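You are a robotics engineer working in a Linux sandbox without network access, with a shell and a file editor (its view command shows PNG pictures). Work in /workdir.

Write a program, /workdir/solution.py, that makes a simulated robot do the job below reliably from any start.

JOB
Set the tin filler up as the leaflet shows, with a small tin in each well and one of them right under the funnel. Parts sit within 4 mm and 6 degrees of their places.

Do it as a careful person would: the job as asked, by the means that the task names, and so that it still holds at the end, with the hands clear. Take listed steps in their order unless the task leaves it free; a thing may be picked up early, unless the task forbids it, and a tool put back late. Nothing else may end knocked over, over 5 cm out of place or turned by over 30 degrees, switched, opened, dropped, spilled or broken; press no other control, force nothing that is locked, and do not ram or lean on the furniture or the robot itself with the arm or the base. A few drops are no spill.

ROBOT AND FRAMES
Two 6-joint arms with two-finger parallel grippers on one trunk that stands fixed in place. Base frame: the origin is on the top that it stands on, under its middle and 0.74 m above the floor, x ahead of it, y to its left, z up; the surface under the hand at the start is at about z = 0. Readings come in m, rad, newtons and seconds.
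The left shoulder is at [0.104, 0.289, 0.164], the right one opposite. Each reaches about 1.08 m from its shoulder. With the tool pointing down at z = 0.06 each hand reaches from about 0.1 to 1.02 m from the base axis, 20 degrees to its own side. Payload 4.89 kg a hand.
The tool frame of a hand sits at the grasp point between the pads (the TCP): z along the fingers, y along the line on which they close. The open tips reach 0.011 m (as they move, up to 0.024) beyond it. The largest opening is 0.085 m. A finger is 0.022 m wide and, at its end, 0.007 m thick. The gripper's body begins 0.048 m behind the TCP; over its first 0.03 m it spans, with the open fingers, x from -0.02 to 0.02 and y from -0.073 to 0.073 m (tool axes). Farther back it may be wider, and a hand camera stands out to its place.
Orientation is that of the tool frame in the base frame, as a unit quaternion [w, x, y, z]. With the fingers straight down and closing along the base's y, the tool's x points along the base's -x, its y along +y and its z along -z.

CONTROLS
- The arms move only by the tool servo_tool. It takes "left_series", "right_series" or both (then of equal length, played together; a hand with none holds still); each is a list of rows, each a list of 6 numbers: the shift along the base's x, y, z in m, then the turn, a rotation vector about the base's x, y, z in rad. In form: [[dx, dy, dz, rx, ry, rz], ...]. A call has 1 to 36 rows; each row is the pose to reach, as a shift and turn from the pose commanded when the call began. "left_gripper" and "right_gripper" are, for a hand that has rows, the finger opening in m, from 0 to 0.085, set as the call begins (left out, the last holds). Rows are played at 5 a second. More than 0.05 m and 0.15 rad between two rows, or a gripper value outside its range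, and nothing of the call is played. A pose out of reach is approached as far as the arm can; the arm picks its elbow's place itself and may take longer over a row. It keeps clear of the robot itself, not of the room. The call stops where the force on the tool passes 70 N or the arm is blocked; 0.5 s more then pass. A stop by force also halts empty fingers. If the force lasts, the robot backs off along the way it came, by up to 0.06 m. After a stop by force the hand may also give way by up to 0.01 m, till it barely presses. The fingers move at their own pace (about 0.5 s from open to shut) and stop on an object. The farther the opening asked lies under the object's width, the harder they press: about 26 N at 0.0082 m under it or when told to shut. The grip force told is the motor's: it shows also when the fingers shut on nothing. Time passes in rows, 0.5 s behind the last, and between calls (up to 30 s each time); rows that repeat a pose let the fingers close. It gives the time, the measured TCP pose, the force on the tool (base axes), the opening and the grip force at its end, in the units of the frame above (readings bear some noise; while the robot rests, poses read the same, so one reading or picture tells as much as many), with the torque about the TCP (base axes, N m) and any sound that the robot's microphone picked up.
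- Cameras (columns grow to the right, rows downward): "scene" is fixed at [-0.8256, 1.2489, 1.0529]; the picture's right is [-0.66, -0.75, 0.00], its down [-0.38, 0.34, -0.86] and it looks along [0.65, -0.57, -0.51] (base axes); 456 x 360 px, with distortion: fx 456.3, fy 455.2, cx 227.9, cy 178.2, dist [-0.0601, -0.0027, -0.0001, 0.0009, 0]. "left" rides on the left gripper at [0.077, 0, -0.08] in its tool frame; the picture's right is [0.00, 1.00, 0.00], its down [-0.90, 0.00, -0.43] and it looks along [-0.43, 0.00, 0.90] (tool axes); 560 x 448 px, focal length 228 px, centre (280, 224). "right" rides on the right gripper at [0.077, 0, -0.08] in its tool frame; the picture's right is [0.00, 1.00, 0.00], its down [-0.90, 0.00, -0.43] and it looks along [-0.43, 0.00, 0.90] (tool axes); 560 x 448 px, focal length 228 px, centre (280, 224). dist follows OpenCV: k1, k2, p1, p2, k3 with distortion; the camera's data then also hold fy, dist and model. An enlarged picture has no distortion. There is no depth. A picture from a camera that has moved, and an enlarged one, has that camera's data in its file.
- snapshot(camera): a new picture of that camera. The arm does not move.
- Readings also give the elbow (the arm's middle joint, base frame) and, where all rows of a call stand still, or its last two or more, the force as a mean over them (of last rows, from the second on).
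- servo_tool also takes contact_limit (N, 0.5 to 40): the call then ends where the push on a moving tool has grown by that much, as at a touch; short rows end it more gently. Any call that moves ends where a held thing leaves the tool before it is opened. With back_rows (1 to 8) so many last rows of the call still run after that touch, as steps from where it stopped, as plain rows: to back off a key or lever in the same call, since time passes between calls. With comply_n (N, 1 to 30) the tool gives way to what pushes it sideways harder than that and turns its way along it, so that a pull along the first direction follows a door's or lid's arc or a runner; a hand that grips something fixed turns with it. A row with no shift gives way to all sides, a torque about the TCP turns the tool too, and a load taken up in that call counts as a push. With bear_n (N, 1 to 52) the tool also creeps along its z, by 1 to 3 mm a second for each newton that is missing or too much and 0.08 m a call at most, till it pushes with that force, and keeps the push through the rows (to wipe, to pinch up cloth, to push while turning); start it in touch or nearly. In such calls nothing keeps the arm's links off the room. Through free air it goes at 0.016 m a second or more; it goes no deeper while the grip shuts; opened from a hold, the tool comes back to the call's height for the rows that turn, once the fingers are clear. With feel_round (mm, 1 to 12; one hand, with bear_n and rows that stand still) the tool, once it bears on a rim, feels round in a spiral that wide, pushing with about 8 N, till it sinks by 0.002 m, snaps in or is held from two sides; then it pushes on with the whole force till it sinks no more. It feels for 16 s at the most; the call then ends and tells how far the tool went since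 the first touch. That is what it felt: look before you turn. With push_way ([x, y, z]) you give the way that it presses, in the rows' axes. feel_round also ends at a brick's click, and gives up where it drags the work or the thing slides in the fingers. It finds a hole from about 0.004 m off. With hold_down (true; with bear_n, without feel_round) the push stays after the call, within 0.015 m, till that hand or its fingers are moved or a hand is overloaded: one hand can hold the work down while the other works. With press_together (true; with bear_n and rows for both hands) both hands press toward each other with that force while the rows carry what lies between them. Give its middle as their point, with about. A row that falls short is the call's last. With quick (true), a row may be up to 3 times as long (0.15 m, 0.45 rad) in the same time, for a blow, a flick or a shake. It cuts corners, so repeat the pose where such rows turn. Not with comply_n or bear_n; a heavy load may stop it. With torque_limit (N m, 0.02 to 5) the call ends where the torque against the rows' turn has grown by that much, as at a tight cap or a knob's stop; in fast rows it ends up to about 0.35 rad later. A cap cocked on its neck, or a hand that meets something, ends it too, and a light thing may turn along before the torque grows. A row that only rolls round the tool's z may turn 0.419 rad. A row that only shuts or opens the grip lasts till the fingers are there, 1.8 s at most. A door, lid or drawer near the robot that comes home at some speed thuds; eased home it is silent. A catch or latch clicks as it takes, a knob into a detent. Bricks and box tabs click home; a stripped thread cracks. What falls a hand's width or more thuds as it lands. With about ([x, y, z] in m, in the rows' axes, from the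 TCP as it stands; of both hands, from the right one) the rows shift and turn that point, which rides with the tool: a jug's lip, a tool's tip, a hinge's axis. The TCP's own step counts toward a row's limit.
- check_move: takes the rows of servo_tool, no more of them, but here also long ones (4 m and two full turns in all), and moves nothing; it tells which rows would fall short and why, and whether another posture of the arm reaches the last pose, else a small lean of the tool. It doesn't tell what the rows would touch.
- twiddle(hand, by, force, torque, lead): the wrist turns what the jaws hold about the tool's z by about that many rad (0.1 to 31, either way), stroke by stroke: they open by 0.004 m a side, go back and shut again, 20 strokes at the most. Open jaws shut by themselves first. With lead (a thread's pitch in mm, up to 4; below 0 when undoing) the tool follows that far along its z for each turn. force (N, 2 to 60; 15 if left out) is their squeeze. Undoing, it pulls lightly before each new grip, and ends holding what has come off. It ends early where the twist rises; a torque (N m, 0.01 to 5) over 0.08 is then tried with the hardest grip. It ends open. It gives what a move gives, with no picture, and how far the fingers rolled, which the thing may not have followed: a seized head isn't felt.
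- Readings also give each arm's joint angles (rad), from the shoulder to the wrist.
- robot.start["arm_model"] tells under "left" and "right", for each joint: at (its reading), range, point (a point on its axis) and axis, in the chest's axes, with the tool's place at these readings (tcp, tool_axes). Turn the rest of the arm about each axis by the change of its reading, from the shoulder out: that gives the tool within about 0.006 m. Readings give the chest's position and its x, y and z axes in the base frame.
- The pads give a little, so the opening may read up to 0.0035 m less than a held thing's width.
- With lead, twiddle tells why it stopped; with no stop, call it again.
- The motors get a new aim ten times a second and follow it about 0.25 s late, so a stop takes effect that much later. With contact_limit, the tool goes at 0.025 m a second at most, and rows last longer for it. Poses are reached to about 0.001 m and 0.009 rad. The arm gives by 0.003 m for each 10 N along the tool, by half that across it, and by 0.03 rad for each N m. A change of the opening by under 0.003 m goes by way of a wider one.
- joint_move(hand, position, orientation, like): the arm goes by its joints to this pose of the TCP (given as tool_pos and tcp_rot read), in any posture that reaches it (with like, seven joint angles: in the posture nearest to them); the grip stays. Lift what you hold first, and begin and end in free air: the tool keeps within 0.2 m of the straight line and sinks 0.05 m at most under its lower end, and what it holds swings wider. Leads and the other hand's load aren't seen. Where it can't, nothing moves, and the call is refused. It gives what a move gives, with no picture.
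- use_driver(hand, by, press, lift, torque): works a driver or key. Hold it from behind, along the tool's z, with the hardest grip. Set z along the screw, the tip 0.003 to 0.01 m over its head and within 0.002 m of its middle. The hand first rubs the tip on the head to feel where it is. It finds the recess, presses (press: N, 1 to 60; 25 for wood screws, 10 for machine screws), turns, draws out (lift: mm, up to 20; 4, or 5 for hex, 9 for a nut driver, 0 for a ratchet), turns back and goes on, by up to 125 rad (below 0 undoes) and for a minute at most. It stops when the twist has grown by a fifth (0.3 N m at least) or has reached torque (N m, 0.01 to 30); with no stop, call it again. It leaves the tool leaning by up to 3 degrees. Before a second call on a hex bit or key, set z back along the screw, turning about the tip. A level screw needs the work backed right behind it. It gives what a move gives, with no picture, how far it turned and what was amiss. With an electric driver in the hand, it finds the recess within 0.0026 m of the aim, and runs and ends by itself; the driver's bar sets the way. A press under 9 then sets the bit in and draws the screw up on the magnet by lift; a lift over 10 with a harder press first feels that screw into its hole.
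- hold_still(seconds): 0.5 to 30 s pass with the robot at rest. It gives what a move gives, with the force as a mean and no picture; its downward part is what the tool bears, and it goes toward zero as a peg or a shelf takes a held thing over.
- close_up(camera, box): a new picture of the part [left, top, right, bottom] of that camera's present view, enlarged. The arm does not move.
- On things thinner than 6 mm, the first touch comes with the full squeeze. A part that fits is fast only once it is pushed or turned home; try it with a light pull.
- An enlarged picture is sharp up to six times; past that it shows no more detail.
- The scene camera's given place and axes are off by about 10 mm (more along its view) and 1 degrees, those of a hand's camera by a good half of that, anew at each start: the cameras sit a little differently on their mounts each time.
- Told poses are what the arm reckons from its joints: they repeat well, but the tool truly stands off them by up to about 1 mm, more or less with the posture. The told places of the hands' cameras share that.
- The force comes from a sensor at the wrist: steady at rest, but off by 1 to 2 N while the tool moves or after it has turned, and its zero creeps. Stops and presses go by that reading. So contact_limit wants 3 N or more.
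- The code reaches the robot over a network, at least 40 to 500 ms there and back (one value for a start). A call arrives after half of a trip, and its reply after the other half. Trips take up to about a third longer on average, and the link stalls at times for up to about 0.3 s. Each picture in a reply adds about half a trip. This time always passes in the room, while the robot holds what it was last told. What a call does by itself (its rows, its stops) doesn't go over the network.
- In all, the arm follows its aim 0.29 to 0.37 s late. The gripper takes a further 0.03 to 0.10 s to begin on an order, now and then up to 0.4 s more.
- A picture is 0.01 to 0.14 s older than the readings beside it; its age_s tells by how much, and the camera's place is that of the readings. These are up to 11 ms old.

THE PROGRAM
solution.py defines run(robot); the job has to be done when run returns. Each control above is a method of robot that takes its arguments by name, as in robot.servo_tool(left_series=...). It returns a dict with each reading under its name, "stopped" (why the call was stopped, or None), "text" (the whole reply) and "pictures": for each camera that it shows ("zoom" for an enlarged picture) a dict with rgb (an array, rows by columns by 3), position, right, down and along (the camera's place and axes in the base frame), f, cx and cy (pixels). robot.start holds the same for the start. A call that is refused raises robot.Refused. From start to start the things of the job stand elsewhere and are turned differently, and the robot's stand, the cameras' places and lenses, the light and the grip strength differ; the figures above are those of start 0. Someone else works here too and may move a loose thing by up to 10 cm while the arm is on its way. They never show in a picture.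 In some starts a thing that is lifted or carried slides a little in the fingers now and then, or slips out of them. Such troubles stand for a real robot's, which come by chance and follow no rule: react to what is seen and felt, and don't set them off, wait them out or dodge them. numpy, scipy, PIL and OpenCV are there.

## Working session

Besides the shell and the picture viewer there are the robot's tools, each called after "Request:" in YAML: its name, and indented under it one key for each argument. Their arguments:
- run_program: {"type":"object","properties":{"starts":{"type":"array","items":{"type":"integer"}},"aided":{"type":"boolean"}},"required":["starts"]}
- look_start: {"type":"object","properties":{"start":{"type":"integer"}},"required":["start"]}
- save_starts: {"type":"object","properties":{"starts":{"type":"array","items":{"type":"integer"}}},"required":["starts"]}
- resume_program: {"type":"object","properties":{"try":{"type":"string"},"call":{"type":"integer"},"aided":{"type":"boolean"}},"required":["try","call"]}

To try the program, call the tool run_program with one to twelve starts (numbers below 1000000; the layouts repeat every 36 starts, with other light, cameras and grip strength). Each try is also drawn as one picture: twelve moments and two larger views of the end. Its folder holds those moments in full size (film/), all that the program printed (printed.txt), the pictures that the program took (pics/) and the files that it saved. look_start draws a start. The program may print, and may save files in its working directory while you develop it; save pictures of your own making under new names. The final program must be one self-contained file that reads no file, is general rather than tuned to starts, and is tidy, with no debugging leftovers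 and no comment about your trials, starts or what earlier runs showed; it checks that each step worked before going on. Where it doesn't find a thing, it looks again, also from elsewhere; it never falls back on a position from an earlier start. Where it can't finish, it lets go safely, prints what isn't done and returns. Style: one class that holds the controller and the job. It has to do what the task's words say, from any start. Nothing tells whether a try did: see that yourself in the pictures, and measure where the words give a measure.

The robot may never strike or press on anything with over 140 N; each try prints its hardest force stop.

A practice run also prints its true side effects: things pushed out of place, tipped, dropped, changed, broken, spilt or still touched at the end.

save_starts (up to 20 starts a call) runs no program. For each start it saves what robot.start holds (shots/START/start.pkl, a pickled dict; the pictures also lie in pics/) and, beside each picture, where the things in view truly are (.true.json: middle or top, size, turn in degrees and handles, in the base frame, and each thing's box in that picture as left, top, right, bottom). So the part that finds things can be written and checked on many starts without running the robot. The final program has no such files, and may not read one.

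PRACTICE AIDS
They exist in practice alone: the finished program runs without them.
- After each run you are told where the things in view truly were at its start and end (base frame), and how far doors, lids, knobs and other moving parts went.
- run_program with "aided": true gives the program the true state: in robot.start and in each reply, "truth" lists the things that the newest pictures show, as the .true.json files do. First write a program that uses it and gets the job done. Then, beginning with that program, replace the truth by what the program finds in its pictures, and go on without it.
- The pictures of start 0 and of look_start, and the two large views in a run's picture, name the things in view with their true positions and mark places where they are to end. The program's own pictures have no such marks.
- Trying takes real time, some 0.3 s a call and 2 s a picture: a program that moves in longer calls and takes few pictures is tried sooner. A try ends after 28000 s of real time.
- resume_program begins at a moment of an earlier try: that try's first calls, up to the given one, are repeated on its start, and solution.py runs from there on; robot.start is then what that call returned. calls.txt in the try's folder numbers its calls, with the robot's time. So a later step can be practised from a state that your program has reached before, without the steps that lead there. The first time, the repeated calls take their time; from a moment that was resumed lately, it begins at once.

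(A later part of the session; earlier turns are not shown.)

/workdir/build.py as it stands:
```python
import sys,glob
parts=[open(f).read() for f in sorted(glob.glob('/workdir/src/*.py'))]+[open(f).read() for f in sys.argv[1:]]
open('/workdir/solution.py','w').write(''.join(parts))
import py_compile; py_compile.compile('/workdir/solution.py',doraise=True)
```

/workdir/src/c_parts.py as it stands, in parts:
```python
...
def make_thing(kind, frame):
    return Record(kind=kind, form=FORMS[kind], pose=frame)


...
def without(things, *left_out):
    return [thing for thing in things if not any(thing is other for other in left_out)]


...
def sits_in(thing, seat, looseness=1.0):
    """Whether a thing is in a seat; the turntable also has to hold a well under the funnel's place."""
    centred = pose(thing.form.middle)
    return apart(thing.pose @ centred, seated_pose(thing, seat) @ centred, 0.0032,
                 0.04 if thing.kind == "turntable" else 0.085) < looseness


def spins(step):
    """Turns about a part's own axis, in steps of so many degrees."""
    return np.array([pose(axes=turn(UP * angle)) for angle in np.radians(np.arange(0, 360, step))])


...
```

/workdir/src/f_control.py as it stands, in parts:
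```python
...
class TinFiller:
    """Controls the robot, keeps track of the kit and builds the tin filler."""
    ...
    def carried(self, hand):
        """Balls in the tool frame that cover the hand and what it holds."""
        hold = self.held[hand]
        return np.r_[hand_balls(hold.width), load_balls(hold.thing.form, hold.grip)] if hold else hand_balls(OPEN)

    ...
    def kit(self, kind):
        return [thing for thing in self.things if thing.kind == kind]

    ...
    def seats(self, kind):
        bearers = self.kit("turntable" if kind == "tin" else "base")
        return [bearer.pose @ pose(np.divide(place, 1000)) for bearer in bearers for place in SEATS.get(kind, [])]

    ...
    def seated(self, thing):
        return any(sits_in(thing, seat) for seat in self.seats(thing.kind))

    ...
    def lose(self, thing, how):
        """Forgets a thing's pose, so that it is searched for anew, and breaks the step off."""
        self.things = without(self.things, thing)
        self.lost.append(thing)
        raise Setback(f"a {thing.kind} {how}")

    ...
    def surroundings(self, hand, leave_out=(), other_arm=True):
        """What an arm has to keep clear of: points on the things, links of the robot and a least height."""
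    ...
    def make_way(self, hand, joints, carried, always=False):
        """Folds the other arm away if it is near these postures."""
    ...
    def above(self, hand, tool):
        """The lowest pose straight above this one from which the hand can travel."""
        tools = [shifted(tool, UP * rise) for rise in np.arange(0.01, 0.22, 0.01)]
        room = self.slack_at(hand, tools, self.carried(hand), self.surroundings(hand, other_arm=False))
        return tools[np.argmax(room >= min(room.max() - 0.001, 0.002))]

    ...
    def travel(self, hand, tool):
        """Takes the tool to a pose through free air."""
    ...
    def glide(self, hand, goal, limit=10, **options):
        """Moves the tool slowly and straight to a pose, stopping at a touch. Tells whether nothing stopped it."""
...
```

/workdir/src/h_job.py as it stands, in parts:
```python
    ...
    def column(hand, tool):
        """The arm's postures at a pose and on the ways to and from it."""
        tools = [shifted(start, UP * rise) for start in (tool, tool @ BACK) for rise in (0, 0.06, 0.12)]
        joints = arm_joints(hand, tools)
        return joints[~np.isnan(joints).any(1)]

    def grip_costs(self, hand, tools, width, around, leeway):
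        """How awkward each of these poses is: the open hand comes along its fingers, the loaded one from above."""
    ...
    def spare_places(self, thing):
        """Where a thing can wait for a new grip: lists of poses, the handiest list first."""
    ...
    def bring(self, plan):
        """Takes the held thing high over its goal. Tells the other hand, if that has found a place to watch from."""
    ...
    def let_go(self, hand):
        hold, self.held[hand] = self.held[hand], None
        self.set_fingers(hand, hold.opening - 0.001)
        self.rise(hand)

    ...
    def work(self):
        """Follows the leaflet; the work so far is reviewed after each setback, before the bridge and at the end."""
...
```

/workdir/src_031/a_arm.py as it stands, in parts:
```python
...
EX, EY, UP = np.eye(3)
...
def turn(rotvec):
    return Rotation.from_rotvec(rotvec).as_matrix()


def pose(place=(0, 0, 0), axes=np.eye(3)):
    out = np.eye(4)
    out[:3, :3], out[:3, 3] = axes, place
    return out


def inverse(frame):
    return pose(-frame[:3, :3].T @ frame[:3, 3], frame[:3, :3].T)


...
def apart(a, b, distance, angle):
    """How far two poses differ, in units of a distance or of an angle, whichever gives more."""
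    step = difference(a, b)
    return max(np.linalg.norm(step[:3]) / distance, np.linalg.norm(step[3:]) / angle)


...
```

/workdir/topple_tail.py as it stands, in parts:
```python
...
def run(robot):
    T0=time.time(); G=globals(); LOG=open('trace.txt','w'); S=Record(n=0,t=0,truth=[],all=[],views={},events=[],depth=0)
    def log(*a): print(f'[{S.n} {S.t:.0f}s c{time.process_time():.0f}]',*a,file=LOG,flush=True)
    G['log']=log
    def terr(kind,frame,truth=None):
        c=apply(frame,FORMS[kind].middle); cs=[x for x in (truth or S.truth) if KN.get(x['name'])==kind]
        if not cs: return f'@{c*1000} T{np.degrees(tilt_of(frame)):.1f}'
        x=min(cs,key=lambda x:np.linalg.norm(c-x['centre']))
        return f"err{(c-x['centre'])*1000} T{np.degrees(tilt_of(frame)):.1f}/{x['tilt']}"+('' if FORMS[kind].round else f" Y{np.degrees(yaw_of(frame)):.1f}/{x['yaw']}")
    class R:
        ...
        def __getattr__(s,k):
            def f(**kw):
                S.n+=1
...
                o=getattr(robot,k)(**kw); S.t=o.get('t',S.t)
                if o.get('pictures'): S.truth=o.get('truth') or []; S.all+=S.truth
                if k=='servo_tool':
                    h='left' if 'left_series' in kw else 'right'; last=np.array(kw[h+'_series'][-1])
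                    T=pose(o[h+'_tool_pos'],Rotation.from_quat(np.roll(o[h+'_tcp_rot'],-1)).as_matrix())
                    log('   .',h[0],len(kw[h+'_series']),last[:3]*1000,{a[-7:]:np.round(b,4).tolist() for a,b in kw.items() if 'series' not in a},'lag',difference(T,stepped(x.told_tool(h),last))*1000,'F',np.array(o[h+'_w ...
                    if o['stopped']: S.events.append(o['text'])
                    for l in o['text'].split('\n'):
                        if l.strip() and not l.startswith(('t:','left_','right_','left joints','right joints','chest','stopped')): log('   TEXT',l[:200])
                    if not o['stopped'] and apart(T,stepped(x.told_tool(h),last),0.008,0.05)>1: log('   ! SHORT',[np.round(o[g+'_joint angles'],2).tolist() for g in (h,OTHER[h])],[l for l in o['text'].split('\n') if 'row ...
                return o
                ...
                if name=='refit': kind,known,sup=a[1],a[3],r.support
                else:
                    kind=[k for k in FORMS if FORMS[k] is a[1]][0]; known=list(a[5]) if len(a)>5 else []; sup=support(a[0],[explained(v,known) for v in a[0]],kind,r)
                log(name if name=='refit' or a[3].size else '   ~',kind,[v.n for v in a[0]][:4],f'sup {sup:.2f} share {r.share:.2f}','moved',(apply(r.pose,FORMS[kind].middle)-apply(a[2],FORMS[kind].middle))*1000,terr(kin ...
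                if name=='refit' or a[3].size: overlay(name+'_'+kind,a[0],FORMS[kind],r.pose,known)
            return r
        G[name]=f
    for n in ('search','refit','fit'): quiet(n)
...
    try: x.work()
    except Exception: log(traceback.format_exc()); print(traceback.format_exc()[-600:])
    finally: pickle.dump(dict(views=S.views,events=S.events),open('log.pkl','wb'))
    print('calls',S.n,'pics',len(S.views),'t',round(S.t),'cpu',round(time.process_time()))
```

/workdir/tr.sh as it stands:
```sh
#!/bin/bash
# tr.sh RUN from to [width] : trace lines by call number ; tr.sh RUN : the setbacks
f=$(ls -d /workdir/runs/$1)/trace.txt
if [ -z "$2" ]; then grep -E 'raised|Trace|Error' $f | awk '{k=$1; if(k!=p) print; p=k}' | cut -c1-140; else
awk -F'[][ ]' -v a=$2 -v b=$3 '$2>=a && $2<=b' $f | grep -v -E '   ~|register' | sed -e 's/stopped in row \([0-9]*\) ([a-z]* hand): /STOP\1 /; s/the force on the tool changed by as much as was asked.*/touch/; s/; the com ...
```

```bash
cd /workdir && python3 - <<'EOF'
s=open('dev_tail.py').read()
s=s.replace('''                S.n+=1
''','''                S.n+=1
                if S.n>900 or time.time()-T0>1750: raise RuntimeError('test time is up')
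''').replace("    G=globals();","    T0=time.time(); G=globals();")
s=s.replace('''    try: x.work()
''','''    old_carry,old_plan=TinFiller.carry,TinFiller.plan; done=set()
    def carry(s,plan):
        th,h=plan.thing,plan.hand
        if th.kind=='plunger' and s.stranded: done.add('plunger')
        if th.kind!='funnel' or 'funnel' in done or not sits_in(make_thing('funnel',plan.goal),s.seats('funnel')[0]): return old_carry(s,plan)
        done.add('funnel'); s.bring(plan); B=s.kit('base')[0].pose; hold=s.held[h]
        tools=np.concatenate([B@pose([sg*0.11,0.104,0.017],turn(-EY*sg*t))@spins(15)@inverse(hold.grip) for sg in (1,-1) for t in (0.3,0.5)])
        c=s.grip_costs(h,tools,hold.width,s.surroundings(h,other_arm=False),0.0)+[0.2*apart(t,plan.put,1,1) for t in tools]; T=tools[c.argmin()]; log('TOPPLE',c.min())
        if c.min()==np.inf: return old_carry(s,plan)
        s.make_way(h,s.column(h,T),s.carried(h)); s.travel(h,s.above(h,T)); s.glide(h,T,5); s.let_go(h); s.lose(th,'was laid behind the bridge for the test')
    def plan(s,th,goals,lee=0.0,out=()):
        if th.kind=='plunger' and 'plunger' not in done and 'funnel' in done and 'down' not in done and s.spare_places(th) and sum(s.seated(o) for o in without(s.kit('post'),*out))==2: return None
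        return old_plan(s,th,goals,lee,out)
    TinFiller.carry,TinFiller.plan=carry,plan
    try: x.work()
''')
open('topple_tail.py','w').write(s)
EOF
python3 build.py topple_tail.py; for r in 015_start16 010_start0 010_start2 011_start14 015_start17 015_start18 015_start19 016_start22 016_start23 016_start24 016_start25; do echo $r $(grep -c Setback runs/$r/printed.txt) $(tail -1 runs/$r/printed.txt) $(grep "identify plunger" runs/$r/trace.txt | head -1 | cut -c1-90); done
```

```text
015_start16 0 calls 365 pics 157 t 816 cpu 236 [44 56s c87] identify plunger ['0.29 err[ 1.4 -0.5 0.1] T91.5/90']
010_start0 1 calls 364 pics 156 t 754 cpu 172 [44 52s c72] identify plunger ['0.33 err[-1.1 0.2 0.8] T123.7/123']
010_start2 3 calls 473 pics 211 t 1202 cpu 296 [44 65s c67] identify plunger ['0.29 err[0.1 1.8 0.5] T89.6/90']
011_start14 0 calls 324 pics 142 t 746 cpu 183 [46 60s c72] identify plunger ['0.33 err[ 0.2 -0.7 1.3] T91.7/90']
015_start17 0 calls 346 pics 148 t 768 cpu 191 [44 57s c92] identify plunger ['0.30 err[-0.6 0.7 1.1] T91.4/90']
015_start18 1 calls 368 pics 153 t 771 cpu 193 [46 60s c90] identify plunger ['0.41 err[ 0.2 -1.9 0.6] T90.6/90']
015_start19 2 calls 395 pics 167 t 956 cpu 271 [44 59s c91] identify plunger ['0.37 err[ 0.9 -0.8 0.6] T90.6/90']
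016_start22 3 calls 502 pics 216 t 1077 cpu 289 [44 51s c77] identify plunger ['0.35 err[-0.1 0.9 -0.3] T0.1/0']
016_start23 1 calls 428 pics 183 t 983 cpu 201 [44 59s c76] identify plunger ['0.37 err[1.7 0. 0. ] T90.7/90']
016_start24 1 calls 439 pics 186 t 958 cpu 246 [46 57s c80] identify plunger ['0.30 err[ 1.1 -0.9 1.6] T89.8/90']
016_start25 0 calls 313 pics 138 t 655 cpu 177 [44 52s c75] identify plunger ['0.38 err[-0.4 0.3 0. ] T89.9/90']
```

Request:
run_program:
  starts: [16,25]
  aided: true

```text
start 16: the program ran to its end; ended at 998 s after 426 calls; force stops 0; side effects: filler bridge is still touched; picture: runs/034_start16/film.png
truly, at the start (base frame, m): filler base middle [0.407, 0.008, 0.018], turned -92.0 degrees; turntable middle [0.424, -0.275, 0.028], turned -164.0 degrees; small tin middle [0.266, -0.277, 0.015], turned 134.0 degrees; funnel bridge middle [0.377, 0.373, 0.023], turned 0.0 degrees; dropping funnel middle [0.391, 0.171, 0.034], turned -35.0 degrees; plunger middle [0.164, 0.278, 0.029], turned -120.0 degrees; filler leaflet middle [0.64, -0.205, 0.133], turned -90.0 degrees; pink sock middle [0.615, 0.208, 0.016], its own corners (two of the hem, then the upper outer ends) [[0.684, 0.198, 0.01], [0.577, 0.188, 0.049], [0.658, 0.207, 0.002], [0.659, 0.152, 0.009]], the middle of its top edge [0.611, 0.252, 0.001], 40% lying open; pink sock middle [0.547, 0.501, 0.011], its own corners (two of the hem, then the upper outer ends) [[0.469, 0.463, 0.003], [0.573, 0.498, 0.019], [0.566, 0.484, 0.002], [0.55, 0.503, 0.001]], the middle of its top edge [0.549, 0.582, 0.005], 45% lying open; black parts tray middle [0.365, -0.295, 0.006], turned -90.0 degrees; door lever middle [0.772, 0.711, 0.281],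 turned to -0.0 degrees (shut 0.0, open 40.0); grey parts tray middle [0.377, 0.303, 0.045], turned -90.0 degrees
truly, at the end (base frame, m): filler base middle [0.407, 0.008, 0.018], turned -92.0 degrees; turntable middle [0.389, 0.009, 0.037], turned -92.0 degrees; small tin middle [0.363, -0.033, 0.028], turned 81.0 degrees; small tin middle [0.366, 0.054, 0.028], turned -33.0 degrees; small tin middle [0.439, 0.008, 0.028], turned 162.0 degrees; filler post middle [0.435, -0.098, 0.065], turned -124.0 degrees; filler post middle [0.443, 0.112, 0.065], turned -117.0 degrees; funnel bridge middle [0.376, 0.372, 0.093], turned 1.0 degrees; dropping funnel middle [0.468, 0.253, 0.06], turned -69.0 degrees; plunger middle [0.164, 0.278, 0.029], turned -120.0 degrees; grey parts tray middle [0.377, 0.303, 0.045], turned -90.0 degrees; cream muslin middle [0.33, 0.504, 0.017], its own corners [[0.439, 0.47, 0.001], [0.339, 0.488, 0.001], [0.252, 0.587, 0.002], [0.359, 0.456, 0.051]], 24% lying open; pink sock middle [0.547, 0.501, 0.011], its own corners (two of the hem, then the upper outer ends) [[0.469, 0.463, 0.003], [0.573, 0.498, 0.019], [0.566, 0.484, 0.002], [0.55, 0.503, 0.001]], the middle of its top edge [0.549, 0.582, 0.005], 45% lying open; filler leaflet middle [0.64, -0.205, 0.133], turned -90.0 degrees; pink sock middle [0.615, 0.208, 0.016], its own corners (two of the hem, then the upper outer ends) [[0.684, 0.198, 0.01], [0.577, 0.188, 0.049], [0.658, 0.207, 0.002], [0.659, 0.152, 0.009]], the middle of its top edge [0.611, 0.252, 0.001], 40% lying open; black parts tray middle [0.365, -0.295, 0.006], turned -90.0 degrees
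truly, parts that move: door lever turns from 0 (shut) to 40 (open) degrees: -0 at the start, -0 to -0 on the way, -0 at the end
Setback: a funnel was laid behind the bridge for the test
  ~~~~~~~~~~~^^^^^^^^^^^^
  File "solution.py", line 1139, in follow
    stopped = self.servo(hand, eased, None if self.held[hand] else OPEN)
  File "solution.py", line 1110, in servo
    self.now = self.robot.servo_tool(**{hand + "_series": np.asarray(rows).tolist()}, **options)
               ~~~~~~~~~~~~~~~~~~~~~^^^^^^^^^^^^^^^^^^^^^^^^^^^^^^^^^^^^^^^^^^^^^^^^^^^^^^^^^^^^
  File "solution.py", line 1774, in f
    if S.n>900 or time.time()-T0>1750: raise RuntimeError('test time is up')
                                       ^^^^^^^^^^^^^^^^^^^^^^^^^^^^^^^^^^^^^
RuntimeError: test time is up

calls 427 pics 179 t 998 cpu 248

start 25: the program ran to its end; ended at 987 s after 421 calls; force stops 0; side effects: none; picture: runs/034_start25/film.png
truly, at the start (base frame, m): filler base middle [0.289, 0.117, 0.018], turned 87.0 degrees; turntable middle [0.415, -0.237, 0.028], turned -84.0 degrees; small tin middle [0.275, -0.217, 0.015], turned -94.0 degrees; small tin middle [0.27, -0.289, 0.015], turned -94.0 degrees; filler post middle [0.263, 0.383, 0.056], turned -92.0 degrees; filler post middle [0.261, 0.323, 0.056], turned -92.0 degrees; funnel bridge middle [0.376, 0.464, 0.023], turned -2.0 degrees; dropping funnel middle [0.51, 0.28, 0.058], turned -10.0 degrees; plunger middle [0.478, 0.172, 0.029], turned 65.0 degrees; filler leaflet middle [0.64, -0.105, 0.133], turned -90.0 degrees; pink sock middle [0.547, 0.602, 0.011], its own corners (two of the hem, then the upper outer ends) [[0.469, 0.564, 0.003], [0.572, 0.598, 0.019], [0.566, 0.584, 0.002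], [0.55, 0.604, 0.001]], the middle of its top edge [0.549, 0.682, 0.005], 45% lying open; pink sock middle [0.615, 0.309, 0.016], its own corners (two of the hem, then the upper outer ends) [[0.684, 0.298, 0.01], [0.577, 0.289, 0.049], [0.658, 0.307, 0.002], [0.659, 0.252, 0.009]], the middle of its top edge [0.611, 0.353, 0.001], 40% lying open; black parts tray middle [0.366, -0.223, 0.006], turned -94.0 degrees; door lever middle [0.772, 0.812, 0.281], turned to -0.0 degrees (shut 0.0, open 40.0); grey parts tray middle [0.373, 0.394, 0.045], turned -92.0 degrees; cream muslin middle [0.33, 0.604, 0.017], its own corners [[0.439, 0.57, 0.001], [0.339, 0.589, 0.001], [0.251, 0.687, 0.002], [0.358, 0.556, 0.051]], 24% lying open
truly, at the end (base frame, m): filler base middle [0.289, 0.117, 0.018], turned 87.0 degrees; turntable middle [0.307, 0.116, 0.037], turned -33.0 degrees; small tin middle [0.33, 0.072, 0.028], turned 102.0 degrees; small tin middle [0.334, 0.157, 0.028], turned -51.0 degrees; small tin middle [0.258, 0.117, 0.028], turned -70.0 degrees; filler post middle [0.252, 0.016, 0.065], turned -165.0 degrees; filler post middle [0.262, 0.224, 0.065], turned -117.0 degrees; funnel bridge middle [0.271, 0.116, 0.072], turned -100.0 degrees; dropping funnel middle [0.27, 0.118, 0.072], turned 79.0 degrees; plunger middle [0.478, 0.172, 0.029], turned 65.0 degrees; black parts tray middle [0.366, -0.223, 0.006], turned -94.0 degrees; grey parts tray middle [0.373, 0.394, 0.045], turned -92.0 degrees
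truly, parts that move: door lever turns from 0 (shut) to 40 (open) degrees: -0 at the start, -0 to -0 on the way, -0 at the end
Setback: a funnel was laid behind the bridge for the test
Setback: a funnel slipped out of the fingers
Setback: a funnel is not where it was
Setback: a bridge is not where it was
in searches
    views = list(self.look_around(make_thing("turntable", pose([*place, 0.015])), 0.17, 4))
  File "solution.py", line 1248, in look_around
    view = self.look(hand, middle_of(thing), radius)
  File "solution.py", line 1191, in look
    picture = self.robot.close_up(camera=hand, box=box)["pictures"]["zoom"]
              ~~~~~~~~~~~~~~~~~~~^^^^^^^^^^^^^^^^^^^^^^
  File "solution.py", line 1774, in f
    if S.n>900 or time.time()-T0>1750: raise RuntimeError('test time is up')
                                       ^^^^^^^^^^^^^^^^^^^^^^^^^^^^^^^^^^^^^
RuntimeError: test time is up

calls 422 pics 183 t 987 cpu 260
```

```bash
cd /workdir && cp solution_031.py solution.py; uptime; ps aux --sort=-%cpu | head -4 | cut -c1-150; for r in 034_start16 034_start25; do echo == $r; n=$(grep TOPPLE runs/$r/trace.txt | sed 's/\[\([0-9]*\).*/\1/'); ./tr.sh $r $n 500 190 | grep -E "TOPPLE|do_step|raised|plan .*take|STOP" ; done
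```

```text
 22:00:08 up 20:12,  0 users,  load average: 0.11, 0.11, 0.18
USER       PID %CPU %MEM    VSZ   RSS TTY      STAT START   TIME COMMAND
root        51  1.0  0.0      0     0 ?        S    01:47  12:51 [kswapd0]
root         1  0.5  0.3  66060 13612 ?        S<Ll 01:47   6:06 /process_api --firecracker-init --addr 0.0.0.0:2024 --max-ws-buffer-size 32768 --bloc
== 034_start16
[315 735s] TOPPLE 1.0490856999762463
[320 749s] lose raised Setback('a funnel was laid behind the bridge for the test')
[320 749s] do_step raised Setback('a funnel was laid behind the bridge for the test')
[338 793s] do_step funnel
[343 808s] plan funnel 1 0.004 ['bridge', 'post', 'post'] left 0.83 0.056 take [465.8 62.6 63.5] [1.2 2.9 -9.5] put [441.5 12.6 142.9] [-2.1 -6.8 -7.1]
[343 808s] plan bridge 1 0.0 [] left 1.42 0.078 take [440.1 7.1 111.9] [0. 0. -10.] put [377.4 372.5 30.9] [0. 0. -10.]
[347 817s] plan funnel 1 0.004 ['bridge', 'post', 'post'] left 0.83 0.056 take [465.8 62.6 63.5] [1.2 2.9 -9.5] put [441.5 12.6 142.9] [-2.1 -6.8 -7.1]
[347 817s] plan bridge 1 0.0 [] left 1.42 0.078 take [440. 7.3 111.9] [0. 0. -10.] put [377.4 372.5 30.9] [0. 0. -10.]
[367 861s] . l 5 [0. -0. -21.9] {L5} lag [-0.2 -0. -1.7 -0.4 0.7 -0.9] F [0. 0. -0.3] w76.5 g36.1 STOP5 touch
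[378 881s] do_step funnel
[382 899s] plan funnel 1 0.0 [] left 1.12 0.056 take [465.9 62.9 63.5] [1.2 2.9 -9.5] put [468.4 259.2 97.9] [0.1 -7.1 -7.1]
[401 940s] . l 6 [-0. 0.1 -25.1] {L5} lag [-0.7 0.2 -1.2 -1.1 -0.3 -0. ] F [0.1 -0.3 0.7] w55.2 g34.9 STOP6 touch
[413 964s] do_step bridge
[417 981s] plan bridge 1 0.0 [] left 1.59 0.078 take [376.6 373.7 33. ] [-0.1 -0.6 -10. ] put [440.2 7.2 111.9] [0. 0. -10.]
[427 998s] carry raised RuntimeError('test time is up')
[427 998s] do_step raised RuntimeError('test time is up')
== 034_start25
[288 622s] TOPPLE 1.1559508765604498
[293 636s] lose raised Setback('a funnel was laid behind the bridge for the test')
[293 636s] do_step raised Setback('a funnel was laid behind the bridge for the test')
[312 688s] do_step funnel
[317 704s] plan funnel 1 0.0 [] right 3.9 0.056 take [188.2 176.7 62.9] [4.5 -0.1 -8.9] put [264.3 116.7 140.9] [-8.2 2.7 -5. ]
[327 727s] . r 31 [0.1 0.1 150.2] {L18} lag [0.1 0.7 102.8 -0.5 -0.2 -0.3] F [0.8 -0.1 0.1] w47.1 g0.2 STOP12 the held thing left the tool
[327 727s] lose raised Setback('a funnel slipped out of the fingers')
[327 727s] rise raised Setback('a funnel slipped out of the fingers')
[327 727s] carry raised Setback('a funnel slipped out of the fingers')
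[327 727s] do_step raised Setback('a funnel slipped out of the fingers')
[349 786s] do_step funnel
[354 801s] plan funnel 1 0.0 [] right 7.35 0.056 take [193.6 168.3 60.2] [3.6 -3.4 -8.7] put [263.7 116.8 138.7] [-9.2 3. -2.6]
[390 913s] lose raised Setback('a funnel is not where it was')
[390 913s] do_step raised Setback('a funnel is not where it was')
[420 982s] lose raised Setback('a bridge is not where it was')
[420 982s] review raised Setback('a bridge is not where it was')
[422 987s] find raised RuntimeError('test time is up')
```

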